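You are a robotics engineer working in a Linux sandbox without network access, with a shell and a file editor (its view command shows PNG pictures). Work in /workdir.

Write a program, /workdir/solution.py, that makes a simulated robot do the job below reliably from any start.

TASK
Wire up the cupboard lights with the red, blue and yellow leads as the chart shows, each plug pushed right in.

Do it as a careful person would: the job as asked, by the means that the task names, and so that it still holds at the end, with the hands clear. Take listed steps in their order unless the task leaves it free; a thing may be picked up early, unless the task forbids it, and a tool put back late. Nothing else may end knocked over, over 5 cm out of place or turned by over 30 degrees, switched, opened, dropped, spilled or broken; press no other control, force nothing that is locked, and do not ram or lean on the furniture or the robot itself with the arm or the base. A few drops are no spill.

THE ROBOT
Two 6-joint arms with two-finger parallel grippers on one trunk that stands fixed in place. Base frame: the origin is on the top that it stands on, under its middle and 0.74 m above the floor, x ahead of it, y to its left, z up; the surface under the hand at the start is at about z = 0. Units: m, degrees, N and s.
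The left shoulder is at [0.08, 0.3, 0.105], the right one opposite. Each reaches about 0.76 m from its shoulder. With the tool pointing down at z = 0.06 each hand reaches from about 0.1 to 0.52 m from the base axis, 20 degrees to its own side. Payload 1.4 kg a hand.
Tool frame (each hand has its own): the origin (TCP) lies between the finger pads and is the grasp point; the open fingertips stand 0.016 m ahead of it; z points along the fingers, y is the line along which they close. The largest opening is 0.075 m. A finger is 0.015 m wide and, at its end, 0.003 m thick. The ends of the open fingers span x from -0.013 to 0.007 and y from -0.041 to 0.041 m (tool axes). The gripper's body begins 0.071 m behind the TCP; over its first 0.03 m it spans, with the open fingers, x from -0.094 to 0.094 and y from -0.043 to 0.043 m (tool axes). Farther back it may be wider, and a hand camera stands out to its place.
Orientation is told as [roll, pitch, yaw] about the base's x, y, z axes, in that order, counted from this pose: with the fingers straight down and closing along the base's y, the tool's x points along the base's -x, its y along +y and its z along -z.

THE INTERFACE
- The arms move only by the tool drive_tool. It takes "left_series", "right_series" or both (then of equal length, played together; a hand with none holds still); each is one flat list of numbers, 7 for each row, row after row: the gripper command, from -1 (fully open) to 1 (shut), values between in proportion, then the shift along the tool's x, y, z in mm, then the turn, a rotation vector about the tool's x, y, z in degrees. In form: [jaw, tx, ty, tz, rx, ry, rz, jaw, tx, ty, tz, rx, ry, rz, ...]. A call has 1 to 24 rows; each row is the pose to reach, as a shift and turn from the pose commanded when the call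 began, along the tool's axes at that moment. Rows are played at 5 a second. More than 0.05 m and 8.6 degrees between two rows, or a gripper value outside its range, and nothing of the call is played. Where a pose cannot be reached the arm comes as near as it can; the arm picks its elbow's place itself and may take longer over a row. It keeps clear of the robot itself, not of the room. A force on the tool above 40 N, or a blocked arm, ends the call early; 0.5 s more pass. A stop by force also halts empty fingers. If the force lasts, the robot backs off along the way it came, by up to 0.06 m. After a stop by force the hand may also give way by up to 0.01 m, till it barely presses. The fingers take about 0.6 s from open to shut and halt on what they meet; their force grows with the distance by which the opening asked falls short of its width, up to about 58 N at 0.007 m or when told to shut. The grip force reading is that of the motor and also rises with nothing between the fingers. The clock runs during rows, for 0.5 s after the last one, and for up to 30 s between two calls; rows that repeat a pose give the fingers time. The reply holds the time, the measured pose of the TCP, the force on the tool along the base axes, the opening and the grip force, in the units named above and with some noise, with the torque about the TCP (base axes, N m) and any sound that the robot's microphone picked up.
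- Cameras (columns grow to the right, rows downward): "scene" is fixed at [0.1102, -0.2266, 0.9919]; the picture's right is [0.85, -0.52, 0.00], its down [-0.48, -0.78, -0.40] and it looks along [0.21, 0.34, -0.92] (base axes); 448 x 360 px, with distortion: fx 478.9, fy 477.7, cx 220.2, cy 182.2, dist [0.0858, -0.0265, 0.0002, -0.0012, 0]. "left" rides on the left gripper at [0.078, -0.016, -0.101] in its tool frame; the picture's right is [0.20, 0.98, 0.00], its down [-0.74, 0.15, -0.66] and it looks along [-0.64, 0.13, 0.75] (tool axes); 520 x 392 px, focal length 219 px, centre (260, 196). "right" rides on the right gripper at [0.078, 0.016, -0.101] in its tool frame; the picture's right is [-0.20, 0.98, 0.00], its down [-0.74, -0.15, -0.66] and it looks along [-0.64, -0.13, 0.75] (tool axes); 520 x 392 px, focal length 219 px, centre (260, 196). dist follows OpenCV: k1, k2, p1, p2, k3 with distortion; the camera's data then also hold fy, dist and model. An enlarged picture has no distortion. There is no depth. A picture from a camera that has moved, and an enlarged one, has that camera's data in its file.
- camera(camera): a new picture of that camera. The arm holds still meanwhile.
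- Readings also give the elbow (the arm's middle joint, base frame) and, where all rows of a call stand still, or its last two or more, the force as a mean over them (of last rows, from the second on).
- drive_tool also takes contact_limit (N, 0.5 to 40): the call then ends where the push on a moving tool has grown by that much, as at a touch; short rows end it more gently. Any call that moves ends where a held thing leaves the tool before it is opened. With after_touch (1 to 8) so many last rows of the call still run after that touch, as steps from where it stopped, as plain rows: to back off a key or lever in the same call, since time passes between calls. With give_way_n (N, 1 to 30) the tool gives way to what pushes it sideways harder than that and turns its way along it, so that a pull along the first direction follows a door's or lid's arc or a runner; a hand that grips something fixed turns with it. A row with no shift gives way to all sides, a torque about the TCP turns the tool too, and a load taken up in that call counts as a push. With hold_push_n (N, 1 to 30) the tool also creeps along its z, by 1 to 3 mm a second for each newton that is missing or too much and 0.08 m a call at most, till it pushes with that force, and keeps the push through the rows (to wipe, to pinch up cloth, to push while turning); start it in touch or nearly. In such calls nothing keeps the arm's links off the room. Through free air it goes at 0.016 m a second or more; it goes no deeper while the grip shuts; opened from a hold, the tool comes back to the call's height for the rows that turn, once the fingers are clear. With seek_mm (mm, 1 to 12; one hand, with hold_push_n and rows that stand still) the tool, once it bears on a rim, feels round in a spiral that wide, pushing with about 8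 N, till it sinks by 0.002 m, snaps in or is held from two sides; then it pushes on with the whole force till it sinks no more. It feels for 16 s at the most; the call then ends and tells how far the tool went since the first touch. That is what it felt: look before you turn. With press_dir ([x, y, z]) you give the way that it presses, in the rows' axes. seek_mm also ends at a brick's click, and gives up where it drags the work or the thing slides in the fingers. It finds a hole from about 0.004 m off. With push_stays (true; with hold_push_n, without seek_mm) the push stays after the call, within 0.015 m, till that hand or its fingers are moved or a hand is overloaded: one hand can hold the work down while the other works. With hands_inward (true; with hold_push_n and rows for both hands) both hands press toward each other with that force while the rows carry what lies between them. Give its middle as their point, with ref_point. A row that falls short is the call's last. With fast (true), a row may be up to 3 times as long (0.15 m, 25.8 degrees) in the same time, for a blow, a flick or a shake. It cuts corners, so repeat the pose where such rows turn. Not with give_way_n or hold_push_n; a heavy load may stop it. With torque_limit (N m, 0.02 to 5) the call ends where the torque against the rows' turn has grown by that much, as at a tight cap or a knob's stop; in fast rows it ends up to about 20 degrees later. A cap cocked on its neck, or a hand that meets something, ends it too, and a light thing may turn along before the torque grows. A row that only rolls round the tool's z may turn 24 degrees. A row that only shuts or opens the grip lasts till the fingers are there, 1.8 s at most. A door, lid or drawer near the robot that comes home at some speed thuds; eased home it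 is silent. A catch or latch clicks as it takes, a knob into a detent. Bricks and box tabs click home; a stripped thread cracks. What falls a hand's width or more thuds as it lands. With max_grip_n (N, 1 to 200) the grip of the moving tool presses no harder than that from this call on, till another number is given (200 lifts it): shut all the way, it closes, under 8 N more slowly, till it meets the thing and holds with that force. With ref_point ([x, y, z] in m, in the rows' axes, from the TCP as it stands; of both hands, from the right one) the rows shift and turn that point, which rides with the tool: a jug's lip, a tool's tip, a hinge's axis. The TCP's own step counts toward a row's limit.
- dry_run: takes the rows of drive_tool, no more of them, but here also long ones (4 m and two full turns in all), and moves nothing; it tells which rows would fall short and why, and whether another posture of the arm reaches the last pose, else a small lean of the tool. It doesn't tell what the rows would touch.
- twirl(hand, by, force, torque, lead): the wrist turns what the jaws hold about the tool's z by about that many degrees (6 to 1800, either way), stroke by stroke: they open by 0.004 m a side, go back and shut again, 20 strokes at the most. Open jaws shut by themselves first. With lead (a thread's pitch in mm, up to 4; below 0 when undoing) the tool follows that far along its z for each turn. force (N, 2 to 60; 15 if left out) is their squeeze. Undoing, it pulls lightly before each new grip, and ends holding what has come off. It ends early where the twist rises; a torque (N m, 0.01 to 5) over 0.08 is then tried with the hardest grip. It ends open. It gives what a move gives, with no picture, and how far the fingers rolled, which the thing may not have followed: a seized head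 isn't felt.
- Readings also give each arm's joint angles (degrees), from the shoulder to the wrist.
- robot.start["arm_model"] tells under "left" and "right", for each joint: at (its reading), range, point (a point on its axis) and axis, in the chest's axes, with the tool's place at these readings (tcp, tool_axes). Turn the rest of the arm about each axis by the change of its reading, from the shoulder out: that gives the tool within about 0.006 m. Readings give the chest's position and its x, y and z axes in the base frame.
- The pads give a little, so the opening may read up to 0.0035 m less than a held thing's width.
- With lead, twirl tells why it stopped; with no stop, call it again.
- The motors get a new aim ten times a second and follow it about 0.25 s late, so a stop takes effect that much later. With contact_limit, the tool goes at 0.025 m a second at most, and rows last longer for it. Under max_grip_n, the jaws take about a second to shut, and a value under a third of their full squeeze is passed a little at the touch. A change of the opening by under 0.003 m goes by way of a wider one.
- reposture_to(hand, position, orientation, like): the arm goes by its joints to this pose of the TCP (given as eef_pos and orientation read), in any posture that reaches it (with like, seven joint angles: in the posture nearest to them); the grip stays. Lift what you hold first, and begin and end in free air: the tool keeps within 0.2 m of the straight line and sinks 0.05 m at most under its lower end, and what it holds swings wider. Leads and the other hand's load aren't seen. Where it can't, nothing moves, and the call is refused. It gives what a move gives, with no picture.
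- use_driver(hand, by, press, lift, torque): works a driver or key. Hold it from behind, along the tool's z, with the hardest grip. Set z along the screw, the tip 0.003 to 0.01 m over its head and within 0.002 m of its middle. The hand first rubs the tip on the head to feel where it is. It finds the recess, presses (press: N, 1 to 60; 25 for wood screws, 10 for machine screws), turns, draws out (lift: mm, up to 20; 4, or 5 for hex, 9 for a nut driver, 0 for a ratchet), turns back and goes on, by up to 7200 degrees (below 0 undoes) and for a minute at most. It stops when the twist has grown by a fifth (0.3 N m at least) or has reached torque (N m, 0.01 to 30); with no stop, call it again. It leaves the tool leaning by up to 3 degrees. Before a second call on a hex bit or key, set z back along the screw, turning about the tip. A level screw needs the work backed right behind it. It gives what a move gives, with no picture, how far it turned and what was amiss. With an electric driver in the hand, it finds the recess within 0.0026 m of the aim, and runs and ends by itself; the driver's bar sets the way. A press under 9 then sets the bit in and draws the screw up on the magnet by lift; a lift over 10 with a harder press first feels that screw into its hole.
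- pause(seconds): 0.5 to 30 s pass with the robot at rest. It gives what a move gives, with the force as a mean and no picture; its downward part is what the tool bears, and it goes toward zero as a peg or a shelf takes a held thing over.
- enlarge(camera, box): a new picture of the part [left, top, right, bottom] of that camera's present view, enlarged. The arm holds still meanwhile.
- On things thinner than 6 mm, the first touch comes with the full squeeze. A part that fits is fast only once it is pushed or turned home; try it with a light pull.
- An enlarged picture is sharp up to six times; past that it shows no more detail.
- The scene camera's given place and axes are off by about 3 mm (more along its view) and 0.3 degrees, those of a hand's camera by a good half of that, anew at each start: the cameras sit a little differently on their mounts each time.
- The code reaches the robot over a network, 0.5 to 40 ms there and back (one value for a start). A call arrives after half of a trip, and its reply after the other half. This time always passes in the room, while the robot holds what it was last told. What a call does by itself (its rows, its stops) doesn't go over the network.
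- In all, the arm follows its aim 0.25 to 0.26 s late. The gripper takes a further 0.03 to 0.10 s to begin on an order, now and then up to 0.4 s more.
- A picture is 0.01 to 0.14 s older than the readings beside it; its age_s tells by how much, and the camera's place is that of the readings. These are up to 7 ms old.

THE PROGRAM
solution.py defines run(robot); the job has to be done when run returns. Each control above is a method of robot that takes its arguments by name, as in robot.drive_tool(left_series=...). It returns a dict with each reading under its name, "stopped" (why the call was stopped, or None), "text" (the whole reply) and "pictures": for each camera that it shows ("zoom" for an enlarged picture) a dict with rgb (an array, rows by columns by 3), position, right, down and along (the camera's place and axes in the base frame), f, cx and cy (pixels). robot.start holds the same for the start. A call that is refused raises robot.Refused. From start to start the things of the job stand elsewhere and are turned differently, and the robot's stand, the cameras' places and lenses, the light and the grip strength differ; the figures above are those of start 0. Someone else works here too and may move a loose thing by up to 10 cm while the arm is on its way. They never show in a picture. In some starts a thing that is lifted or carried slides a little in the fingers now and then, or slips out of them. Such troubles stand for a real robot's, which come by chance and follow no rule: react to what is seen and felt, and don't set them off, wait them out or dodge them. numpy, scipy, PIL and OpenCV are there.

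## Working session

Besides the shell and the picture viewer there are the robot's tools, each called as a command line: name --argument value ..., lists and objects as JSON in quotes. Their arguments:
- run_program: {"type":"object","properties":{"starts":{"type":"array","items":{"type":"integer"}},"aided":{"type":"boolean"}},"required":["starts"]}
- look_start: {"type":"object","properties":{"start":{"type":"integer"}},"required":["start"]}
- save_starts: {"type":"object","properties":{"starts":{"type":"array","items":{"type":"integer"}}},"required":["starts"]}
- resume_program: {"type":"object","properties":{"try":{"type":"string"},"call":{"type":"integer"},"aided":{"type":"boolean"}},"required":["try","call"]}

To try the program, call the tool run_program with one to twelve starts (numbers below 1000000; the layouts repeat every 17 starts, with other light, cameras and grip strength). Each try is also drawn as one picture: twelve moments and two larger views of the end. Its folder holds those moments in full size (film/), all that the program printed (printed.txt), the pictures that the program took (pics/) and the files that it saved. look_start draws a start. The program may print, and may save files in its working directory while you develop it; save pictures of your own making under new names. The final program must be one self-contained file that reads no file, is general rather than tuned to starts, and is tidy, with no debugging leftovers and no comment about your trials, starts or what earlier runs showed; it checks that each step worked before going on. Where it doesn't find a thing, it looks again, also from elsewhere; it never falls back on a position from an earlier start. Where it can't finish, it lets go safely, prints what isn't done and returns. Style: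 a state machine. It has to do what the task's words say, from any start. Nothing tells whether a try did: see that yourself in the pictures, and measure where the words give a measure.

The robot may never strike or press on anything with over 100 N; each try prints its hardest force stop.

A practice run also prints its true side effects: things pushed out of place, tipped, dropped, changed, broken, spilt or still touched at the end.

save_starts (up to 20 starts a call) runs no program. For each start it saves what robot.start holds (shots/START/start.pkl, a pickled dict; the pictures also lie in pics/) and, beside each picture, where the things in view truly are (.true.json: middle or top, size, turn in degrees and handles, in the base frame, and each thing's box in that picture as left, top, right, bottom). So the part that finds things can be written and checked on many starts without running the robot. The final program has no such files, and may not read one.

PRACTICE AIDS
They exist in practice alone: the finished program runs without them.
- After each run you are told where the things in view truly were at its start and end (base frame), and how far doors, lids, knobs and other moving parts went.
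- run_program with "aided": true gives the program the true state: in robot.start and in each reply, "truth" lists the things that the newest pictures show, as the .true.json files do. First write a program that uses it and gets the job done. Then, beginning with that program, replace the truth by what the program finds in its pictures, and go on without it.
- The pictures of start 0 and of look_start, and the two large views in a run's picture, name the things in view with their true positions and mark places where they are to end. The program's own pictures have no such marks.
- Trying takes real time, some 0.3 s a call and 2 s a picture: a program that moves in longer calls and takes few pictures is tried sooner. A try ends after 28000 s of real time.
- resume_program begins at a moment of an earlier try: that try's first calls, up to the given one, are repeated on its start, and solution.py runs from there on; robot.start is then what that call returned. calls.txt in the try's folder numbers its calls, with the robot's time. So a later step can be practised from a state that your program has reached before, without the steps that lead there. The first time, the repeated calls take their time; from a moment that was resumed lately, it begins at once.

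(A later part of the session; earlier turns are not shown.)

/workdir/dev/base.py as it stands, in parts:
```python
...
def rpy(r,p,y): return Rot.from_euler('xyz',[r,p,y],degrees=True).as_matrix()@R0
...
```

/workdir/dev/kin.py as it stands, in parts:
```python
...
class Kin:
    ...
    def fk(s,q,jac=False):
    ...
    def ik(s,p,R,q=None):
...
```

View /workdir/v/a.png

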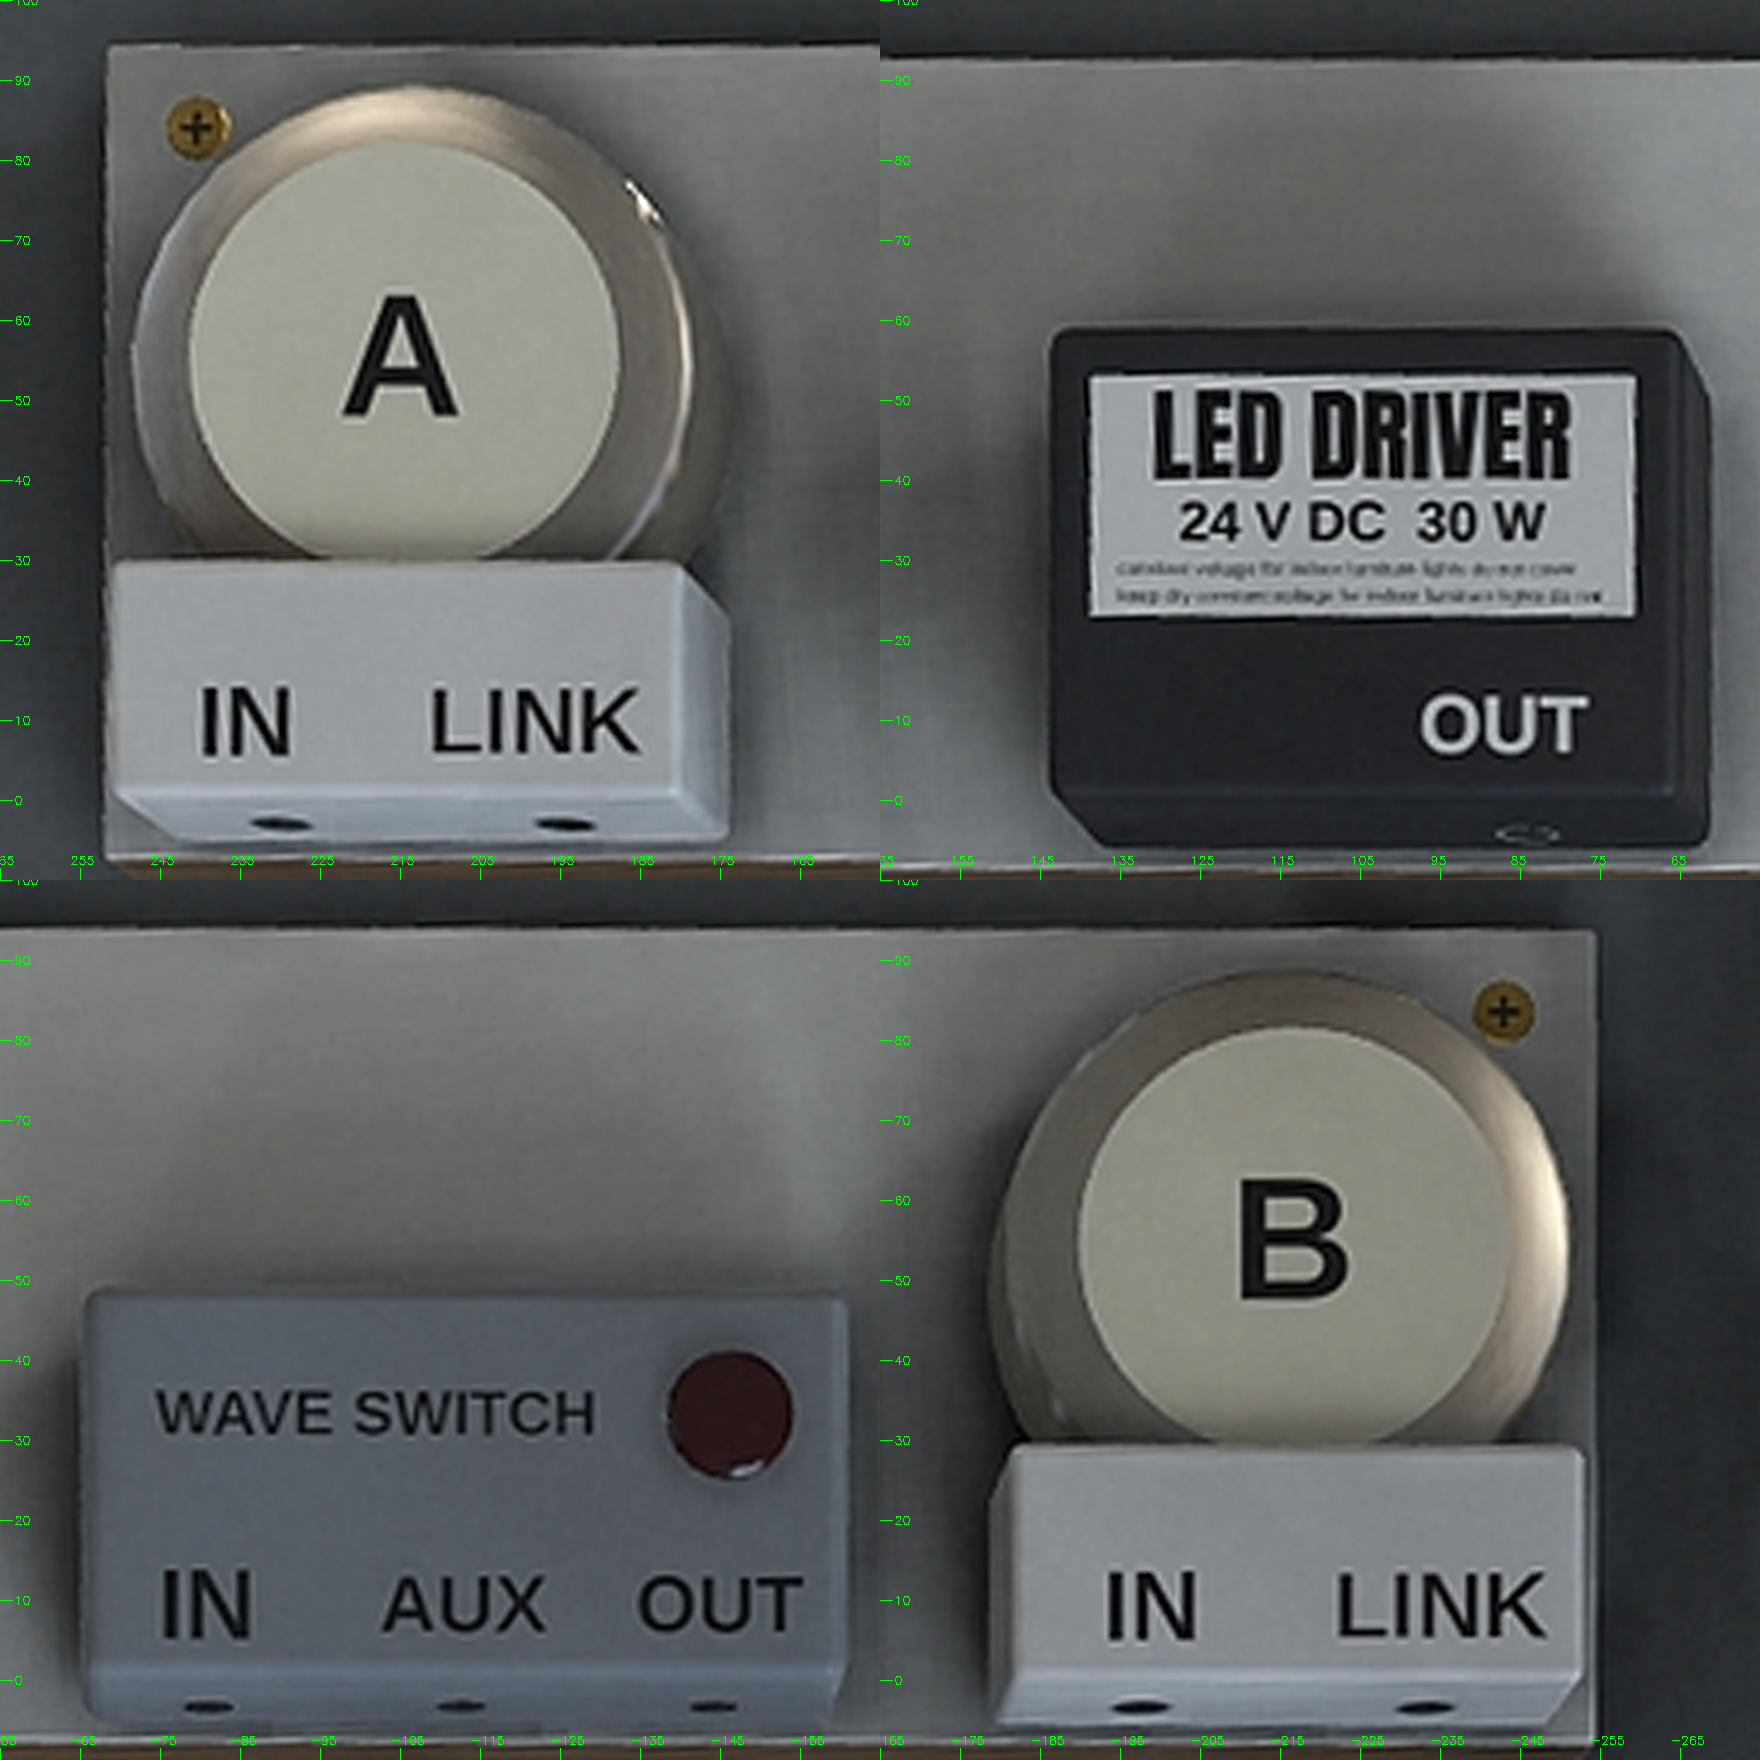

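```bash
cd /workdir; cat > dev/track.py <<'EOF'
import numpy as np, cv2
from scipy.spatial.transform import Rotation as Rot
MM=1e-3
def arc(cx,cy,rx,ry,a0,a1):
    a=np.radians(np.linspace(a0,a1,17)); return list(zip(cx+rx*np.cos(a),cy+ry*np.sin(a)))
GLYPHS={
 'I':(.404,[[(.2,-.2),(.2,1.2)]]),
 'N':(1.05,[[(.19,-.2),(.19,1.2)],[(.86,-.2),(.86,1.2)],[(.25,1),(.8,0)]]),
 'L':(.888,[[(.2,1.2),(.2,.07),(.76,.07)]]),
 'K':(1.05,[[(.2,-.2),(.2,1.2)],[(.28,.42),(.98,1.12)],[(.48,.55),(1,-.1)]]),
 'O':(1.131,[arc(.565,.5,.4,.43,0,360)]),
 'U':(1.05,[[(.19,1.2)]+arc(.525,.38,.335,.31,180,360)+[(.86,1.2)]]),
 'T':(.888,[[(.444,-.2),(.444,.93)],[(.1,.93),(.79,.93)]]),
 'A':(1.05,[[(.1,-.1),(.49,1)],[(.56,1),(.95,-.1)],[(.3,.335),(.75,.335)]]),
 'X':(.969,[[(.06,-.1),(.87,1.1)],[(.1,1.1),(.91,-.1)]]),
 'B':(1.05,[[(.2,-.2),(.2,1.2)],[(.2,.93)]+arc(.58,.725,.24,.205,90,-90)+[(.2,.52)],arc(.62,.295,.26,.225,90,-90)+[(.2,.07)]]),
 'W':(1.372,[[(.08,1.1),(.35,0),(.686,.95),(1.02,0),(1.29,1.1)]]),
 'V':(.969,[[(.08,1.1),(.485,-.05),(.89,1.1)]]),
 'E':(.969,[[(.8,.93),(.2,.93),(.2,.07),(.82,.07)],[(.2,.51),(.76,.51)]]),
 'S':(.969,[arc(.48,.73,.29,.2,20,270)+arc(.49,.29,.32,.22,90,-165)]),
 'C':(1.05,[arc(.56,.5,.4,.43,35,325)]),
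 'H':(1.05,[[(.2,-.2),(.2,1.2)],[(.85,-.2),(.85,1.2)],[(.2,.51),(.85,.51)]]),
}
RES=10
def draw_word(word,cap):
    s=cap*RES; width=sum(GLYPHS[c][0] for c in word)
    w,h=int(width*s+2*RES),int(s+4*RES); im=np.zeros((h,w),np.uint8)
    x=w/2-.5-width*s/2; base=h/2-.5+s/2
    for c in word:
        adv,strokes=GLYPHS[c]
        for st in strokes:
            p=np.array(st)*[s,-s]+[x,base]
            cv2.polylines(im,[np.round(p*16).astype(np.int32)],False,255,int(round(.18*s)),cv2.LINE_AA,4)
        x+=adv*s
    rows=np.abs(np.arange(h)-(h/2-.5)); 
    return -(im*np.clip(s/2+.5-rows,0,1)[:,None]/255).astype(np.float32)
def draw_disc(r_in,r_out,inner,ring,half):
    g=(np.arange(int(2*half*RES))+.5)/RES-half; r=np.hypot(*np.meshgrid(g,g))
    step=lambda a:np.clip((a-r)*RES+.5,0,1)
    return (ring*step(r_out)+(inner-ring)*step(r_in)).astype(np.float32)
def draw_corner(sx,sy,half=3):
    g=(np.arange(2*half*RES)+.5)/RES-half; X,Y=np.meshgrid(g,-g)
    return ((X*sx>0)&(Y*sy>0)).astype(np.float32)
class Mark:
    def __init__(s,name,p,img,top=True):
        s.name=name; s.p=np.array(p,float)*MM; s.img=img; s.top=top
        s.u=np.array([0,-1.,0]); s.v=np.array([1.,0,0]) if top else np.array([0,0,1.])
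        s.n=np.cross(s.u,s.v)
def marks():
    M=[]
    def word(name,text,cap,x,y,z,parts=None,sign=1):
        left=y+sum(GLYPHS[c][0] for c in text)*cap/2
        for part in parts or [text]:
            w=sum(GLYPHS[c][0] for c in part)*cap
            M.append(Mark(name+part,(x,left-w/2,z),sign*draw_word(part,cap))); left-=w
    for n,y in(('A',216),('B',-217)):
        word(n+'.','IN',8.7,9.7,y+18,42); word(n+'.','LINK',7.95,9.9,y-18,42,['LI','NK']); word(n+'lamp',n,15.2,55.4,y,40)
        for k,d in(('IN',18),('LINK',-18)): M.append(Mark(n+'o'+k,(0,y+d,29),draw_disc(3.2,3.9,-1,-.3,6),False))
    word('D.','OUT',6.95,9.4,87,46,sign=-1); M.append(Mark('DoOUT',(0,87,29),draw_disc(3.2,3.9,-.2,1,6),False))
    for sx,y in((1,138.5),(-1,70.5)):
        for sy,x in((1,23),(-1,53)): M.append(Mark('Dc%d%d'%(sx,sy),(x,y,46),draw_corner(sx,sy)))
    for k,y,cap in(('IN',-81,8.7),('AUX',-113,6.85),('OUT',-145,6.95)):
        word('S.',k,cap,9.5,y,42); M.append(Mark('So'+k,(0,y,29),draw_disc(3.2,3.9,-1,.3,6),False))
    word('S.','WAVE',5.4,33.4,-85.5,42); word('S.','SWITCH',5.4,33.4,-114.3,42)
    M.append(Mark('Slens',(33,-146,42),draw_disc(7.8,7.8,-1,-1,10)))
    return M
class View:
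    def __init__(s,p):
        s.rgb=p['rgb']; s.c=np.array(p['position'],float)
        R=np.array([p['right'],p['down'],p['along']],float).T; u,_,vt=np.linalg.svd(R); s.R=u@vt
        s.c0,s.R0=s.c.copy(),s.R.copy()
        s.f=p['f']; s.cx=p['cx']; s.cy=p['cy']; s.H,s.W=s.rgb.shape[:2]
        s.gray=s.rgb.astype(np.float32).mean(2)
    def proj(s,P):
        d=(np.asarray(P,float)-s.c)@s.R; z=np.maximum(d[...,2],1e-3)
        return np.stack([s.cx+s.f*d[...,0]/z,s.cy+s.f*d[...,1]/z],-1)
    def ray(s,uv):
        uv=np.asarray(uv,float)
        return np.stack([(uv[...,0]-s.cx)/s.f,(uv[...,1]-s.cy)/s.f,np.ones(uv.shape[:-1])],-1)@s.R.T
    def hit(s,uv,z):
        r=s.ray(uv); return s.c+r*((z-s.c[2])/r[...,2:])
    def sample(s,img,uv):
        uv=(uv-.5).astype(np.float32); return cv2.remap(img,uv[...,0],uv[...,1],cv2.INTER_LINEAR,borderMode=cv2.BORDER_REPLICATE)
    def inside(s,uv,m=0): return (uv[...,0]>m)&(uv[...,0]<s.W-m)&(uv[...,1]>m)&(uv[...,1]<s.H-m)
    def jac(s,P):
        d=(P-s.c)@s.R; A=s.f/d[2]*np.array([[1,0,-d[0]/d[2]],[0,1,-d[1]/d[2]]])@s.R.T; r=P-s.c
        return np.hstack([-A,A@np.array([[0,-r[2],r[1]],[r[2],0,-r[0]],[-r[1],r[0],0]])])
    def shift(s,d): s.c=s.c+d[:3]; s.R=Rot.from_rotvec(d[3:]).as_matrix()@s.R
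def match(v,m,reach,most=1,least=.6):
    """Places in the picture, within reach (px) of the expected one, that look like the mark."""
    to=v.c-m.p
    if to@m.n<.22*np.linalg.norm(to) or -to@v.R[:,2]<.03: return []
    c=v.proj(m.p)
    if not v.inside(c,-reach): return []
    su,sv=(np.linalg.norm(v.proj(m.p+a*MM)-c) for a in(m.u,m.v))
    h,w=np.array(m.img.shape)/RES
    if min(w*su,h*sv)<4.5: return []
    tw,th=(int(np.clip(round(a*k*(1.5 if reach<12 else 1)),7,90)) for a,k in((w,su),(h,sv)))
    du,dv=w/tw,h/th
    t=cv2.GaussianBlur(m.img,(0,0),.9/su*RES,sigmaY=.9/sv*RES,borderType=cv2.BORDER_REPLICATE)
    t=cv2.resize(t,(tw,th),interpolation=cv2.INTER_AREA)
    nu,nv=int(reach/su/du)+2,int(min(reach/sv,1.3*reach/su)/dv)+2
    a=(np.arange(tw+2*nu)+.5-tw/2-nu)*du; b=-(np.arange(th+2*nv)+.5-th/2-nv)*dv
    uv=v.proj(m.p+MM*(a[None,:,None]*m.u+b[:,None,None]*m.v))
    sc=cv2.matchTemplate(v.sample(v.gray,uv),t,cv2.TM_CCOEFF_NORMED)
    ok=v.inside(uv); sc[~(ok[:1-th,:1-tw]&ok[th-1:,:1-tw]&ok[:1-th,tw-1:]&ok[th-1:,tw-1:])]=-1
    peaks=(sc==cv2.dilate(sc,np.ones((5,5))))&(sc>least)&(cv2.erode(sc,np.ones((3,3)))>-1); peaks[[0,-1]]=False; peaks[:,[0,-1]]=False
    out=[]
    for i,j in sorted(zip(*np.nonzero(peaks)),key=lambda k:-sc[k])[:most]:
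        n=sc[i-1:i+2,j-1:j+2].astype(float)
        g=np.array([n[1,2]-n[1,0],n[2,1]-n[0,1]])/2; xy=(n[2,2]+n[0,0]-n[0,2]-n[2,0])/4
        Hs=np.array([[n[1,2]+n[1,0]-2*n[1,1],xy],[xy,n[2,1]+n[0,1]-2*n[1,1]]])
        o=np.clip(-np.linalg.solve(Hs-1e-6*np.eye(2),g),-1,1)
        out.append((v.proj(m.p+MM*((j+o[0]-nu)*du*m.u-(i+o[1]-nv)*dv*m.v)),sc[i,j]))
    return out
def associate(v,M,P):
    """The largest consistent set of matches under the pose covariance P."""
    C=[]
    for k,m in enumerate(M):
        if (m.p-v.c)@v.R[:,2]<.03: continue
        J=v.jac(m.p); reach=min(3*np.sqrt(np.linalg.eigvalsh(J@P@J.T)[1])+3,130)
        for uv,sc in match(v,m,reach,3,.6): C.append((k,J,uv-v.proj(m.p),sc,uv))
    if not C: return []
    Js=np.array([c[1] for c in C]); rs=np.array([c[2] for c in C]); sc=np.array([c[3] for c in C]); ids=np.array([c[0] for c in C])
    N=np.eye(2)*(.8+v.f/500)**2; best=(0,[])
    for seed in np.argsort(-sc)[:25]:
        d=np.zeros(6); Q=P; used=[]; k=seed; total=0; free=np.ones(len(C),bool)
        while True:
            S=Js@Q@Js.transpose(0,2,1)+N; e=rs-Js@d
            chi=np.einsum('ni,ni->n',e,np.linalg.solve(S,e[...,None])[...,0])
            gain=np.where(free&(chi<12),40*(sc-.5)-chi/2-.5*np.log(np.linalg.det(S)/np.linalg.det(N)),-99)
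            if used:
                k=gain.argmax()
                if gain[k]<0: break
            total+=gain[k]; K=Q@Js[k].T@np.linalg.inv(S[k]); d=d+K@e[k]; Q=Q-K@Js[k]@Q; used.append(k); free&=ids!=ids[k]
        if total>best[0]: best=(total,used)
    return [(M[C[k][0]],C[k][4],C[k][3]) for k in best[1]]
def solve(v,obs,c0,R0,P):
    Pi=np.linalg.inv(P)
    for it in range(6):
        d0=np.r_[v.c-c0,Rot.from_matrix(v.R@R0.T).as_rotvec()]; H=Pi.copy(); g=-Pi@d0
        for m,uv,sc in obs:
            J=v.jac(m.p); e=uv-v.proj(m.p); s2=.25**2+(v.f*.08*MM/np.linalg.norm(m.p-v.c))**2
            w=1/s2/(1+e@e/s2/(9 if it>1 else 400)); H+=w*J.T@J; g+=w*J.T@e
        v.shift(np.linalg.solve(H,g))
    return np.linalg.inv(H)
def locate(v,M,P):
    c0,R0=v.c.copy(),v.R.copy()
    obs=associate(v,M,P)
    if len(obs)<3: return [],P
    Q=solve(v,obs,c0,R0,P)
    for reach in(4,2):
        obs=[(m,*r[0]) for m in M for r in[match(v,m,reach*max(1,v.f/400),1,.7)] if r]
        Q=solve(v,obs,c0,R0,P)
    return [o for o in obs if np.linalg.norm(o[1]-v.proj(o[0].p))<1.5*max(1,v.f/400)],Q
EOF
cat > dev/ba0.py <<'EOF'
import sys,time; sys.path.insert(0,'dev')
from track import *; import pickle
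np.set_printoptions(precision=1,suppress=True,linewidth=200)
M=marks()
def views(run):
    out=[]
    for e in pickle.load(open(f'runs/{run}/log.pkl','rb')):
        if 'left_eef_pos' in e[2]: last=e[2]
        for c,p in e[2].get('pictures',{}).items():
            v=View(p); v.cam=e[1].get('camera',c); v.read=last; v.run=run; v.cmd=e[3] if len(e)>3 else None
            if v.cam!='scene' or c=='zoom': out.append(v)
    return out
def toboard(v,b):
    Rb=Rot.from_euler('z',b[2],degrees=True).as_matrix(); v.c=Rb.T@(v.c0-[b[0],b[1],0]); v.R=Rb.T@v.R0
if __name__=='__main__':
  ALL=[]
  for run,b in(('005_start8',(.3672,.0631,0)),('005_start14',(.383,.074,0)),('005_start1',(.37,.07,0)),('004_start3',(.38,.065,0)),('003_start0',(.385,.07,0))):
    for v in views(run):
        toboard(v,b); c,R=v.c.copy(),v.R.copy()
        P=np.diag(np.r_[[.012]*3,[np.radians(.5 if v.cam=='scene' else 3)]*3]**2)
        t=time.time(); obs,Q=locate(v,M,P); v.obs=obs
        e=[np.linalg.norm(o[1]-v.proj(o[0].p)) for o in obs]
        if run=='005_start8' or 0: print(run,v.cam,int(v.f),len(obs),'%.2f %.2f'%(np.mean(e or [0]),np.mean([o[2] for o in obs] or [0])),(v.c-c)*1000,Rot.from_matrix(v.R@R.T).as_rotvec(degrees=True),'%.2fs'%(time.time()-t))
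        ALL.append(v)
    print(run,[len(v.obs) for v in ALL if v.run==run])
  pickle.dump(ALL,open('/tmp/all.pkl','wb'))
EOF
python3 dev/ba0.py
```

```text
005_start8 right 218 5 0.30 0.95 [-11.8  -4.  -11. ] [ 0.1 -1.9  3.3] 0.07s
005_start8 left 218 12 0.39 0.95 [-14.9  -6.4 -10. ] [ 0.  -4.1  3. ] 0.05s
005_start8 scene 1413 5 0.21 0.91 [-0.2 -1.4 -0.8] [ 0.1  0.  -0.2] 0.03s
005_start8 scene 1700 10 0.39 0.92 [ 0.7 -8.8 -3.6] [0.5 0.  0. ] 0.04s
005_start8 scene 1696 6 0.29 0.92 [-1.4 -2.7 -3.7] [ 0.2 -0.1  0. ] 0.05s
005_start8 scene 1720 11 0.46 0.89 [-3.8 -1.  -2.9] [ 0.1 -0.3 -0. ] 0.07s
005_start8 scene 1719 13 0.48 0.89 [-2.6 -4.9 -1.4] [ 0.2 -0.2  0.2] 0.07s
005_start8 left 218 12 0.45 0.96 [-16.4  -8.6  -6.1] [-0.8 -3.6  3. ] 0.06s
005_start8 left 437 8 0.61 0.98 [-14.5  -8.6  -5.6] [-0.7 -3.3  2.9] 0.08s
005_start8 left 218 10 0.54 0.96 [-14.3  -5.4  -4.1] [-1.5 -3.5  2.2] 0.06s
005_start8 left 437 8 0.76 0.97 [-14.5  -6.   -3.7] [-1.3 -3.4  2.3] 0.06s
005_start8 left 218 11 0.35 0.95 [ -9.1  -8.5 -11.6] [-0.2 -5.9  3.6] 0.05s
005_start8 left 437 7 0.43 0.97 [-7.2 -5.4 -7.9] [-0.8 -4.4  2.9] 0.06s
005_start8 left 218 7 0.26 0.91 [-14.   -5.1 -11.7] [-1.2 -4.5  3.6] 0.06s
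005_start8 left 437 0 0.00 0.00 [0. 0. 0.] [0. 0. 0.] 0.03s
005_start8 left 218 12 0.46 0.96 [-11.6 -10.5  -8.2] [-1.1 -4.1  3.3] 0.06s
005_start8 left 437 8 0.76 0.98 [-12.2 -10.8  -8. ] [-1.  -4.   3.4] 0.09s
005_start8 left 218 8 0.40 0.95 [-10.5  -6.5  -0.3] [-2.1 -1.6  2. ] 0.05s
005_start8 left 437 8 0.52 0.98 [-12.6  -6.8  -1.8] [-2.2 -2.3  1.9] 0.09s
005_start8 left 218 9 0.29 0.93 [-13.6 -11.3 -10.9] [-1.6 -4.5  4.3] 0.11s
005_start8 left 437 8 0.60 0.98 [-12.9 -12.5  -9.9] [-1.2 -4.1  4.3] 0.07s
005_start8 left 218 8 0.34 0.88 [-15.8  -7.2  -7.5] [-1.6 -3.3  2.4] 0.09s
005_start8 left 437 0 0.00 0.00 [0. 0. 0.] [0. 0. 0.] 0.02s
005_start8 left 218 10 0.34 0.95 [-10.9 -10.5  -6.9] [-2.5 -3.3  3.2] 0.11s
005_start8 left 437 5 0.55 0.98 [-11.8 -10.5  -7.9] [-2.4 -3.6  3.2] 0.05s
005_start8 left 218 8 0.26 0.94 [-11.6  -8.   -1.7] [-2.6 -1.4  2.2] 0.08s
005_start8 left 437 4 0.44 0.97 [-14.5  -7.9  -5.9] [-2.1 -2.9  1.6] 0.07s
005_start8 left 218 18 0.43 0.93 [-16.7 -13.9 -12.4] [-2.2 -5.   4.4] 0.12s
005_start8 left 437 4 0.42 0.98 [-14.9 -12.2 -10.9] [-2.3 -4.1  3.9] 0.11s
005_start8 left 218 8 0.35 0.91 [-13.6  -5.5  -3.5] [-2.3 -1.4  1.6] 0.10s
005_start8 left 437 0 0.00 0.00 [0. 0. 0.] [0. 0. 0.] 0.03s
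005_start8 left 218 16 0.51 0.95 [-17.8 -12.9  -7.7] [-3.4 -3.6  3. ] 0.13s
005_start8 left 437 6 0.61 0.92 [-16.4 -15.4  -8.6] [-2.8 -3.7  3.2] 0.10s
005_start8 left 218 17 0.48 0.92 [-15.1  -9.2  -3.6] [-2.9 -2.   2. ] 0.11s
005_start8 left 437 0 0.00 0.00 [0. 0. 0.] [0. 0. 0.] 0.06s
005_start8 left 218 18 0.43 0.93 [-18.  -16.8 -11.8] [-2.7 -4.2  4.3] 0.12s
005_start8 left 437 7 0.46 0.94 [-15.4 -16.6  -8.4] [-2.7 -3.   4.1] 0.11s
005_start8 left 218 11 0.24 0.90 [-12.1 -10.6   1.5] [-2.3  0.   2.3] 0.09s
005_start8 left 437 0 0.00 0.00 [0. 0. 0.] [0. 0. 0.] 0.03s
005_start8 right 218 13 0.34 0.95 [-11.5  -3.4  -2.5] [-1.4 -0.9  2.7] 0.09s
005_start8 right 437 6 0.32 0.97 [-12.9  -4.6  -3.5] [-0.9 -1.5  2.7] 0.10s
005_start8 right 218 14 0.40 0.93 [-12.9  -1.3  -1.6] [-2.2 -0.2  1.3] 0.09s
005_start8 right 437 6 0.55 0.94 [-14.6  -2.   -3.7] [-2.  -1.2  1.4] 0.11s
005_start8 right 218 14 0.32 0.94 [-10.4  -1.4  -5.7] [-1.4 -2.4  4. ] 0.08s
005_start8 right 437 6 0.36 0.97 [-5.1 -6.7 -1.4] [ 0.  -0.3  4.5] 0.08s
005_start8 right 218 7 0.23 0.91 [-14.1  -2.2  -7.5] [-1.  -2.2  2.1] 0.07s
005_start8 right 437 0 0.00 0.00 [0. 0. 0.] [0. 0. 0.] 0.05s
005_start8 right 218 15 0.42 0.95 [-11.5   2.2  -5.7] [-1.1 -2.2  2.6] 0.08s
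005_start8 right 437 10 0.55 0.94 [-12.3   2.   -5.8] [-1.2 -2.2  2.6] 0.14s
005_start8 right 218 12 0.43 0.96 [-10.8  -2.5   0.2] [-1.7  0.5  1.5] 0.10s
005_start8 right 437 10 0.76 0.96 [-10.3  -2.4   0.4] [-1.8  0.6  1.6] 0.13s
005_start8 right 218 12 0.33 0.93 [-11.5   2.   -7.1] [-1.5 -2.7  3.5] 0.08s
005_start8 right 437 12 0.56 0.93 [-10.9  -0.   -5.4] [-1.  -2.1  3.7] 0.09s
005_start8 right 218 8 0.22 0.89 [-13.    0.5  -6.5] [-1.3 -1.9  1.5] 0.08s
005_start8 right 437 0 0.00 0.00 [0. 0. 0.] [0. 0. 0.] 0.03s
005_start8 right 218 16 0.39 0.96 [-12.8   2.1  -5.8] [-0.6 -2.3  2.5] 0.11s
005_start8 right 437 9 0.71 0.93 [-11.9   3.5  -7. ] [-0.7 -2.6  2.2] 0.11s
005_start8 right 218 18 0.46 0.93 [-11.4  -1.2  -0.4] [-1.8  0.1  1.5] 0.13s
005_start8 right 437 8 0.71 0.94 [-11.8  -2.   -1.8] [-1.6 -0.1  1.8] 0.11s
005_start8 right 218 16 0.25 0.94 [-10.9  -0.4  -5.4] [-0.5 -1.9  3.8] 0.11s
005_start8 right 437 10 0.39 0.96 [-11.8   0.6  -8.2] [-0.9 -2.7  3.7] 0.08s
005_start8 right 218 9 0.27 0.91 [-9.5 -1.3  2.6] [-1.   0.4  2.2] 0.09s
005_start8 right 437 0 0.00 0.00 [0. 0. 0.] [0. 0. 0.] 0.02s
005_start8 [5, 12, 5, 10, 6, 11, 13, 12, 8, 10, 8, 11, 7, 7, 0, 12, 8, 8, 8, 9, 8, 8, 0, 10, 5, 8, 4, 18, 4, 8, 0, 16, 6, 17, 0, 18, 7, 11, 0, 13, 6, 14, 6, 14, 6, 7, 0, 15, 10, 12, 10, 12, 12, 8, 0, 16, 9, 18, 8, 16, 10, 9, 0]
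005_start14 [6, 10, 0, 12, 6, 4, 0, 12, 8, 9, 8, 11, 6, 6, 0, 12, 8, 8, 10, 12, 9, 7, 0, 11, 5, 10, 5, 18, 4, 8, 0, 15, 4, 16, 3, 18, 8, 12, 0, 14, 6, 14, 6, 14, 5, 7, 0, 15, 10, 11, 9, 12, 11, 8, 0, 16, 9, 16, 8, 15, 8, 9, 0]
005_start1 [5, 9, 7, 0, 5, 15, 15, 12, 8, 9, 7, 11, 6, 6, 0, 12, 9, 7, 8, 10, 6, 5, 0, 11, 6, 8, 3, 18, 4, 6, 0, 15, 5, 16, 4, 18, 6, 8, 0, 13, 6, 14, 5, 14, 5, 7, 0, 15, 9, 12, 8, 12, 11, 8, 0, 16, 8, 15, 7, 16, 8, 9, 0]
004_start3 [6, 9, 11, 0, 2, 5, 8, 0, 0, 4, 12, 7, 0, 7, 12, 3, 6, 6, 11, 3, 0, 0, 11, 3, 5, 7, 10, 0, 4, 0, 9, 0, 0, 0, 21, 6, 6, 3, 13, 5, 0, 3, 10, 8, 14, 0, 8, 6, 13, 0, 5, 5, 14, 0, 10, 6, 15, 5, 6, 7, 13, 0, 6, 6, 15, 4, 7, 14, 16, 9, 0, 6, 15, 4, 0, 4, 16, 0, 0, 6, 14, 0, 0, 0, 11, 13]
003_start0 [5, 11, 6, 11, 0, 4, 8, 5, 4, 6, 5, 9, 11, 5, 14]
```

```bash
cd /workdir; cat > dev/ba1.py <<'EOF'
import sys; sys.path.insert(0,'dev')
from ba0 import *
ALL=pickle.load(open('/tmp/all.pkl','rb'))
P=np.diag(np.r_[[.02]*3,[.1]*3]**2)
idx={m.name:i for i,m in enumerate(M)}; p0=np.array([m.p for m in M])
for rnd in range(3):
    V=[]
    for v in ALL:
        if len(v.obs)<4: continue
        v.obs=[(m,*r[0]) for m in M for r in[match(v,m,(4 if rnd<2 else 2)*max(1,v.f/400),1,.85)] if r]
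        if len(v.obs)>=5: V.append(v)
    for it in range(8):
        n=len(M)*3; H=np.eye(n)/.003**2; g=-(np.array([m.p for m in M])-p0).ravel()/.003**2; back=[]; E=[]
        for v in V:
            A=np.linalg.inv(P)*1.; a=np.zeros(6); B=np.zeros((6,n))
            for m,uv,sc in v.obs:
                J=v.jac(m.p); Jp=-J[:,:3]; e=uv-v.proj(m.p); w=1/.2**2/(1+e@e/.4**2); k=slice(3*idx[m.name],3*idx[m.name]+3)
                A+=w*J.T@J; a+=w*J.T@e; B[:,k]+=w*J.T@Jp; H[k,k]+=w*Jp.T@Jp; g[k]+=w*Jp.T@e; E.append((m.name,np.linalg.norm(e),sc))
            Ai=np.linalg.inv(A); H-=B.T@Ai@B; g-=B.T@Ai@a; back.append((Ai,a,B))
        d=np.linalg.solve(H,g)
        for m,x in zip(M,d.reshape(-1,3)): m.p=m.p+x
        for v,(Ai,a,B) in zip(V,back): v.shift(Ai@(a-B@d))
    print(np.median([e[1] for e in E]))
np.set_printoptions(precision=2)
for m,p in zip(M,p0): 
    e=np.array([x[1:] for x in E if x[0]==m.name]); print(m.name,m.p*1000,(m.p-p)*1000,len(e),np.median(e,0))
pickle.dump((M,V),open('/tmp/ba.pkl','wb'))
EOF
python3 dev/ba1.py
```

```text
0.0527306331389895
0.04957862996431965
0.049596937489977316
A.IN [  9.45 233.94  42.37] [-0.25 -0.06  0.37] 72 [0.05 0.94]
A.LI [  9.5  206.25  42.36] [-0.4  -0.1   0.36] 63 [0.05 0.95]
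A.NK [  9.5  192.62  42.36] [-0.4  -0.25  0.36] 74 [0.06 0.94]
AlampA [ 56.35 215.88  38.7 ] [ 0.95 -0.12 -1.3 ] 56 [0.04 0.94]
AoIN [ -0.18 233.63  28.78] [-0.18 -0.37 -0.22] 71 [0.04 0.99]
AoLINK [ -0.19 197.65  28.79] [-0.19 -0.35 -0.21] 79 [0.04 0.99]
B.IN [   9.44 -198.81   42.31] [-0.26  0.19  0.31] 75 [0.03 0.95]
B.LI [   9.51 -226.57   42.32] [-0.39  0.08  0.32] 71 [0.05 0.95]
B.NK [   9.51 -240.23   42.31] [-0.39 -0.1   0.31] 58 [0.04 0.94]
BlampB [  56.45 -216.94   38.58] [ 1.05  0.06 -1.42] 63 [0.04 0.94]
BoIN [  -0.16 -199.13   28.73] [-0.16 -0.13 -0.27] 88 [0.04 0.99]
BoLINK [  -0.17 -235.19   28.69] [-0.17 -0.19 -0.31] 77 [0.05 0.99]
D.OUT [ 9.48 87.   46.35] [0.08 0.   0.35] 77 [0.06 0.97]
DoOUT [-0.25 86.77 28.81] [-0.25 -0.23 -0.19] 67 [0.05 0.93]
Dc11 [ 23.05 138.89  46.13] [0.05 0.39 0.13] 75 [0.14 0.99]
Dc1-1 [ 53.42 138.87  46.16] [0.42 0.37 0.16] 59 [0.09 0.99]
Dc-11 [23.07 70.61 46.07] [0.07 0.11 0.07] 79 [0.14 0.99]
Dc-1-1 [53.44 70.6  46.13] [0.44 0.1  0.13] 69 [0.07 0.99]
S.IN [  9.46 -80.76  42.31] [-0.04  0.24  0.31] 93 [0.05 0.95]
SoIN [ -0.23 -81.1   28.76] [-0.23 -0.1  -0.24] 103 [0.04 0.98]
S.AUX [   9.5  -112.83   42.31] [0.   0.17 0.31] 76 [0.03 0.96]
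SoAUX [  -0.14 -113.09   28.77] [-0.14 -0.09 -0.23] 105 [0.04 0.98]
S.OUT [   9.53 -144.86   42.32] [0.03 0.14 0.32] 90 [0.03 0.95]
SoOUT [  -0.15 -145.1    28.76] [-0.15 -0.1  -0.24] 103 [0.03 0.99]
S.WAVE [ 33.49 -85.33  42.35] [0.09 0.17 0.35] 33 [0.13 0.87]
S.SWITCH [  33.48 -114.23   42.27] [0.08 0.07 0.27] 53 [0.04 0.94]
Slens [  33.46 -145.92   42.28] [0.46 0.08 0.28] 70 [0.17 0.93]
```

```bash
cd /workdir; python3 - <<'EOF'
s=open('dev/track.py').read()
s=s.replace("left=y+sum","left=y+.3+sum")
s=s.replace("9.7,y+18,42)","9.7,y+18,42.6)").replace("9.9,y-18,42,","9.7,y-18,42.6,").replace("55.4,y,40)","56.6,y-.1,38.9)").replace("9.4,87,46,","9.7,86.9,46.6,")
s=s.replace("((1,138.5),(-1,70.5))","((1,139.05),(-1,70.75))").replace("((1,23),(-1,53))","((1,23.25),(-1,53.6))").replace("(x,y,46)","(x,y,46.4)")
s=s.replace("cap,9.5,y,42)","cap,9.7,y,42.6)").replace("33.4,-85.5,42","33.7,-85.5,42.6").replace("33.4,-114.3,42","33.7,-114.4,42.6").replace("(33,-146,42)","(33.65,-145.8,42.6)")
open('dev/track.py','w').write(s)
EOF
python3 dev/ba0.py >/dev/null; python3 dev/ba1.py | cut -c1-70 | head -12
cat > dev/fk1.py <<'EOF'
import sys; sys.path.insert(0,'dev')
from ba0 import *; from kin import Kin; from base import rpy
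from scipy.optimize import least_squares
ALL=pickle.load(open('/tmp/all.pkl','rb'))
np.set_printoptions(precision=2,suppress=True,linewidth=200)
for run,b0 in(('005_start8',(.3672,.0631,0)),('005_start14',(.383,.074,0)),('005_start1',(.37,.07,0)),('004_start3',(.38,.065,0))):
  st=pickle.load(open(f'runs/{run}/log.pkl','rb'))[0][2]
  D=[]
  for v in ALL:
    if v.run!=run or v.cam=='scene' or len(v.obs)<8 or v.f>300: continue
    h=v.cam; K=Kin(st,h); p,R=np.array(v.read[h+'_eef_pos']),rpy(*v.read[h+'_orientation'])
    q=K.ik(p,R,np.array(v.read[h+'_joint angles'])[K.idx]); J=K.fk(q,True)[2]
    qc=K.ik(*v.cmd[h],q) if v.cmd else q
    Q=solve(v,v.obs,v.c.copy(),v.R.copy(),np.eye(6))
    w=np.linalg.cholesky(np.linalg.inv(Q+np.diag(np.r_[[.0002]*3,[.001]*3]**2))).T
    # gravity torque proxies
    com=p-R[:,2]*0.11
    Jc=J[:3]+np.cross(J[3:].T,com-p).T; g=-Jc[2]
    D.append((h,v,K,q,qc,p,R,w,g))
  def res(x,mode,show=False):
    out=[];E=[]
    Rb=Rot.from_euler('z',x[2]).as_matrix()
    for h,v,K,q,qc,p,R,w,g in D:
        y=x[3:33] if h=='left' else x[33:63]
        dq=y[:6].copy()
        if mode>=1: dq+=y[12:18]*g*3
        if mode>=2: dq+=y[18:24]*np.tanh((qc-q)/np.array([.3,.6,.5,1.5,.6,1.2]))
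        pt,Rt=K.fk(q+np.degrees(dq))
        c=pt+Rt@(R.T@(v.c0-p)+y[6:9]); Rc=Rt@Rot.from_rotvec(y[9:12]).as_matrix()@R.T@v.R0
        c=Rb.T@(c-[x[0],x[1],0]); Rc=Rb.T@Rc
        dr=Rot.from_matrix(v.R@Rc.T).as_rotvec()
        e=np.r_[v.c-c,dr]; out+=list(w@e); E.append(np.r_[(v.c-c+np.cross(dr,Rb.T@(p-v.c0)))*1000,np.degrees(dr)])
    for y in(x[3:33],x[33:63]): out+=list(y[:6]/.05)+list(y[6:9]/.002)+list(y[9:12]/.004)+list(y[12:24]/.05)+list(y[24:]/.01)
    return np.array(E) if show else np.array(out)
  for mode in(0,1,2):
    x=least_squares(res,np.r_[b0,np.zeros(60)],args=(mode,),x_scale=.01,max_nfev=8).x
    E=res(x,mode,True); print(run,mode,len(D),'rms',E.std(0),'board',x[:2]*1000,np.degrees(x[2]).round(2))
    if mode>=1:
      for y in(x[3:33],x[33:63]): print('     off',np.degrees(y[:6]),'mount',y[6:9]*1000,np.degrees(y[9:12]),'grav',np.degrees(y[12:18]),'lash',np.degrees(y[18:24]))
EOF
python3 dev/fk1.py
```

```text
0.05053586070423084
0.049807084444451574
0.050096902237293635
A.IN [  9.67 234.26  42.61] [-0.03 -0.04  0.01] 73 [0.05 0.94]
A.LI [  9.72 206.55  42.61] [ 0.02 -0.1   0.01] 63 [0.05 0.95]
A.NK [  9.71 192.92  42.61] [ 0.01 -0.25  0.01] 75 [0.07 0.94]
AlampA [ 56.58 216.19  38.87] [-0.02 -0.01 -0.03] 57 [0.04 0.94]
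AoIN [  0.02 233.95  29.03] [ 0.02 -0.05  0.03] 73 [0.04 0.99]
AoLINK [ -0.   197.95  29.05] [-0.   -0.05  0.05] 81 [0.04 0.99]
B.IN [   9.63 -198.68   42.61] [-0.07  0.02  0.01] 75 [0.03 0.95]
B.LI [   9.7  -226.45   42.62] [-0.   -0.1   0.02] 71 [0.05 0.95]
B.NK [   9.7  -240.12   42.62] [ 0.   -0.28  0.02] 58 [0.04 0.94]
005_start8 0 26 rms [1.86 0.98 0.84 0.34 0.93 0.8 ] board [381.6   52.95] -2.23
005_start8 1 26 rms [1.79 1.04 0.86 0.38 0.96 0.77] board [380.67  53.07] -2.27
     off [ 2.4   2.68  0.46 -3.12  0.79  3.37] mount [-1.95  4.55 -5.82] [ 1.24 -1.91 -0.17] grav [  0.    -1.04  -0.25   2.92 -11.86 -12.02] lash [ 0.  0. -0. -0.  0.  0.]
     off [-1.01  0.28  5.13 -2.97  3.17 -1.38] mount [  6.73   4.01 -14.23] [-1.24  0.56 -0.1 ] grav [ 0.   -0.16 -3.64  0.64 -1.93  2.56] lash [0. 0. 0. 0. 0. 0.]
005_start8 2 26 rms [0.87 0.66 0.75 0.18 0.35 0.27] board [386.89  56.65] -0.72
     off [ 0.91  0.05 -0.05 -1.84  0.28  3.35] mount [4.47 0.41 5.43] [ 0.4   0.28 -0.05] grav [-0.    0.56 -2.57  8.4  14.01 -0.45] lash [-0.26 -0.02 -0.02 -0.96 -0.56 -1.02]
     off [-0.17  0.37 -0.35  0.28  1.93 -2.38] mount [0.35 0.52 2.87] [-0.67  0.08 -0.04] grav [-0.    0.11 -1.14  6.65  5.41  3.46] lash [-0.43  0.07  0.16 -0.91 -0.22 -0.82]
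005_start14 0 25 rms [0.76 0.73 1.11 0.17 0.41 0.2 ] board [370.45  65.78] -0.28
005_start14 1 25 rms [0.76 0.69 1.12 0.17 0.44 0.19] board [370.46  66.36] -0.35
     off [ 1.25  0.74  0.03  0.08  3.19 -2.41] mount [-2.34 -1.26 -6.14] [ 0.1  -0.71  0.08] grav [-0.   -0.05  1.43 -1.5  -3.1  -5.44] lash [ 0.  0. -0.  0.  0.  0.]
     off [ 0.17  0.47  0.63  0.53  0.47 -2.39] mount [ 5.8   5.46 -2.9 ] [-0.07 -0.13 -0.16] grav [ 0.    0.07 -0.96 -1.86 -6.64 -0.11] lash [0. 0. 0. 0. 0. 0.]
005_start14 2 25 rms [0.43 0.39 0.7  0.08 0.22 0.09] board [374.68  70.31] 0.61
     off [ 0.35  0.53  0.97  0.4   3.23 -2.45] mount [-0.05 -2.22 -4.42] [ 0.17 -0.11  0.09] grav [-0.    0.23 -1.03  1.38  6.14 -2.11] lash [-0.22 -0.14 -0.07 -0.34 -0.19 -0.24]
     off [ 0.79  0.38 -0.23  0.86  0.11 -2.81] mount [-0.06  4.54  1.08] [ 0.09 -0.23 -0.16] grav [-0.    0.43 -0.96  1.03 -1.24 -1.07] lash [-0.4  -0.18 -0.03 -0.26 -0.12 -0.01]
005_start1 0 24 rms [0.64 0.76 1.19 0.21 0.38 0.28] board [368.43  64.33] 0.15
005_start1 1 24 rms [0.64 0.74 1.15 0.2  0.37 0.27] board [368.21  64.55] 0.05
     off [ 0.    0.19  0.27 -0.05  0.05 -0.69] mount [-3.89 -1.55 -4.17] [-0.01 -0.61  0.08] grav [ 0.    0.18  2.18 -2.95 -4.66 -5.66] lash [-0.  0. -0. -0.  0.  0.]
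     off [ 0.58  0.22  2.08 -0.81  1.52 -1.8 ] mount [ 5.48  1.02 -4.65] [-0.27 -0.07 -0.05] grav [-0.    0.17 -2.04  1.25 -2.52  1.41] lash [0. 0. 0. 0. 0. 0.]
005_start1 2 24 rms [0.4  0.31 0.74 0.11 0.21 0.15] board [371.89  66.71] 0.71
     off [-0.62  0.01  1.4   0.19  0.07 -0.72] mount [-2.1  -2.52 -2.66] [ 0.08 -0.12  0.09] grav [ 0.    0.47 -0.41 -0.1   5.49 -1.73] lash [-0.26 -0.13  0.   -0.25 -0.24 -0.3 ]
     off [ 0.85 -0.4   2.6  -0.61  0.94 -2.32] mount [ 1.13  0.67 -0.79] [ 0.12 -0.41 -0.03] grav [-0.    0.81 -3.33  5.61  0.24 -0.53] lash [-0.25 -0.26 -0.17 -0.35 -0.08 -0.19]
004_start3 0 25 rms [1.59 0.9  1.13 0.23 0.73 0.42] board [381.71  79.89] 1.71
004_start3 1 25 rms [1.44 0.81 1.09 0.17 0.78 0.42] board [380.33  80.34] 1.98
     off [-1.26 -0.22  2.25 -1.98  1.22  3.35] mount [-3.07  9.08 -6.01] [ 0.28 -2.12 -0.34] grav [  0.     0.78   0.31 -11.58 -14.15  -6.29] lash [ 0. -0. -0. -0. -0. -0.]
     off [ 2.56  0.2  -0.26 -3.86  3.02  2.95] mount [ 5.03  7.97 -2.53] [-1.2   0.23 -0.21] grav [ 0.    0.23 -0.95  6.54 -0.82  0.8 ] lash [0. 0. 0. 0. 0. 0.]
004_start3 2 25 rms [1.44 0.81 1.09 0.17 0.78 0.42] board [380.33  80.34] 1.98
     off [-1.26 -0.22  2.25 -1.98  1.22  3.35] mount [-3.07  9.08 -6.01] [ 0.28 -2.12 -0.34] grav [  0.     0.78   0.31 -11.58 -14.15  -6.29] lash [ 0. -0. -0. -0. -0. -0.]
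     off [ 2.56  0.2  -0.26 -3.86  3.02  2.95] mount [ 5.03  7.97 -2.53] [-1.2   0.23 -0.21] grav [ 0.    0.23 -0.95  6.54 -0.82  0.8 ] lash [0. 0. 0. 0. 0. 0.]
```

```bash
cd /workdir; cat > /tmp/t.py <<'EOF'
import sys,json; sys.path.insert(0,'dev')
from kin import *; from base import *
np.set_printoptions(precision=2,suppress=True,linewidth=200)
for run in('005_start8','005_start14','005_start1'):
  log=pickle.load(open(f'runs/{run}/log.pkl','rb')); st=log[0][2]
  for h in('left','right'):
    K=Kin(st,h); q0=K.at; D=[]
    for e in log[1:]:
        if e[0]!='drive_tool' or h+'_series' not in e[1]: continue
        o=e[2]; q=K.ik(np.array(o[h+'_eef_pos']),rpy(*o[h+'_orientation']),np.array(o[h+'_joint angles'])[K.idx]); qc=K.ik(*e[3][h],q)
        D.append((q-q0,qc-q)); q0=q
    D=np.array(D)
    f=lambda a:'%5.2f±%.2f'%(np.median(a),np.std(a))
    print(run,h,' | '.join(f(D[D[:,0,j]>3,1,j])+' '+f(D[D[:,0,j]<-3,1,j]) for j in range(6)))
for i in range(17):
    t=json.load(open(f'shots/{i}/pics/000_scene.true.json'))['things']; out=[]
    for x in t:
        if 'plug' in x['name']:
            L=[y for y in t if y['name']==x['name'].split()[0]+' link lead']
            if not L: continue
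            c=np.array(x['centre']); e=min(np.array(L[0]['corners']),key=lambda p:np.linalg.norm(p-c)); d=c-e
            out.append('%s %d,%d a%d l%.0f'%(x['name'][0],c[0]*1000,c[1]*1000,np.degrees(np.arctan2(d[1],d[0])),np.linalg.norm(d)*1000))
    print(i,' | '.join(out))
EOF
python3 /tmp/t.py
```

```text
005_start8 left  0.40±0.19 -0.28±0.09 |  0.79±0.10 -1.17±0.42 |  0.79±0.35 -0.81±0.39 |  1.27±0.38 -1.66±0.38 |  1.24±0.26 -0.97±0.11 |  1.89±0.51 -1.68±0.40
005_start8 right  0.42±0.13 -0.10±0.15 |  0.95±0.36 -1.11±0.37 |  0.57±0.10 -0.70±0.48 |  1.44±0.33 -1.79±0.98 |  0.87±0.09 -0.76±0.01 |  1.60±0.32 -1.11±0.31
005_start14 left  0.32±0.07 -0.17±0.29 |  0.92±0.16 -0.99±0.33 |  0.67±0.25 -0.92±0.36 |  1.58±0.27 -1.83±0.57 |  1.38±0.32 -0.85±0.12 |  1.83±0.46 -1.49±0.37
005_start14 right  0.29±0.24 -0.26±0.15 |  0.83±0.22 -1.19±0.42 |  1.08±0.36 -0.49±0.28 |  1.34±0.30 -2.08±0.96 |  0.79±0.19 -0.72±0.03 |  1.65±0.44 -1.18±0.41
005_start1 left  0.33±0.11 -0.21±0.27 |  0.66±0.43 -1.22±0.21 |  0.76±0.27 -0.78±0.43 |  1.26±0.33 -1.63±0.45 |  1.20±0.21 -0.77±0.13 |  1.66±0.38 -1.55±0.44
005_start1 right  0.49±0.04 -0.32±0.07 |  0.84±0.16 -1.10±0.48 |  0.58±0.25 -0.83±0.15 |  1.42±0.32 -1.60±0.74 |  0.86±0.03 -0.83±0.01 |  1.68±0.27 -1.11±0.30
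0 r 332,148 a25 l21 | r 347,-76 a-22 l21 | b 319,6 a-16 l21 | b 280,-89 a-31 l21 | y 249,312 a14 l21 | y 333,-174 a5 l20
1 r 301,-87 a-25 l21 | b 301,-37 a8 l20 | b 308,-140 a-8 l21 | y 284,274 a22 l21 | y 396,-206 a8 l21
2 r 311,245 a10 l21 | r 271,24 a-39 l21 | b 282,-43 a2 l21 | b 281,-145 a-8 l20 | y 334,288 a0 l21
3 r 246,142 a31 l21 | r 285,-79 a-17 l20 | b 313,67 a16 l21 | b 335,-34 a2 l21 | y 320,318 a-2 l20 | y 253,-171 a-11 l20
4 r 344,238 a8 l20 | r 291,20 a-40 l20 | b 331,-39 a-35 l21 | b 271,-119 a-43 l21 | y 436,337 a-8 l21 | y 347,-148 a-17 l20
5 r 281,244 a8 l20 | r 238,24 a-37 l21 | b 331,107 a-8 l21 | b 307,7 a-22 l21 | y 243,319 a14 l21 | y 320,-169 a2 l21
6 r 343,244 a8 l20 | r 298,24 a-37 l21 | y 249,267 a8 l20
7 r 236,127 a41 l21 | r 309,-86 a-8 l21 | b 273,-35 a22 l21 | b 303,-134 a5 l21 | y 276,322 a8 l21 | y 298,-171 a0 l21
8 r 343,255 a2 l21 | r 280,40 a-43 l21 | b 323,-35 a2 l21 | b 318,-138 a-10 l21 | y 400,394 a-8 l20 | y 287,-86 a-16 l21
9 r 233,108 a53 l20 | r 350,-84 a2 l21 | b 300,-24 a16 l21 | b 317,-126 a0 l21 | y 348,255 a11 l20 | y 413,-234 a2 l21
10 r 236,233 a8 l21 | r 193,13 a-37 l21 | b 283,36 a5 l21 | b 282,-67 a-10 l21 | y 274,289 a5 l21
11 r 281,269 a25 l21 | r 289,44 a-25 l21 | b 306,-40 a5 l21 | b 302,-143 a-11 l20 | y 350,288 a5 l21 | y 369,-205 a-2 l21
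12 r 278,259 a35 l21 | r 333,41 a-14 l21 | b 257,-14 a16 l21 | b 279,-115 a2 l21 | y 300,335 a2 l21 | y 276,-158 a-5 l20
13 r 264,235 a16 l21 | b 323,-49 a-14 l21 | y 346,341 a2 l21 | y 324,-152 a-5 l20
14 r 278,257 a22 l21 | r 283,32 a-25 l21 | b 335,-32 a-16 l21 | b 297,-127 a-29 l21 | y 212,281 a17 l20 | y 332,-197 a10 l21
15 r 338,221 a-2 l21 | r 243,17 a-52 l21 | b 299,-44 a-2 l21 | b 285,-145 a-14 l21 | y 263,279 a10 l21 | y 328,-210 a2 l20
16 r 230,134 a35 l21 | r 288,-82 a-10 l21 | b 297,-40 a25 l21 | b 331,-137 a11 l20 | y 329,294 a-11 l20 | y 200,-182 a-19 l21
```

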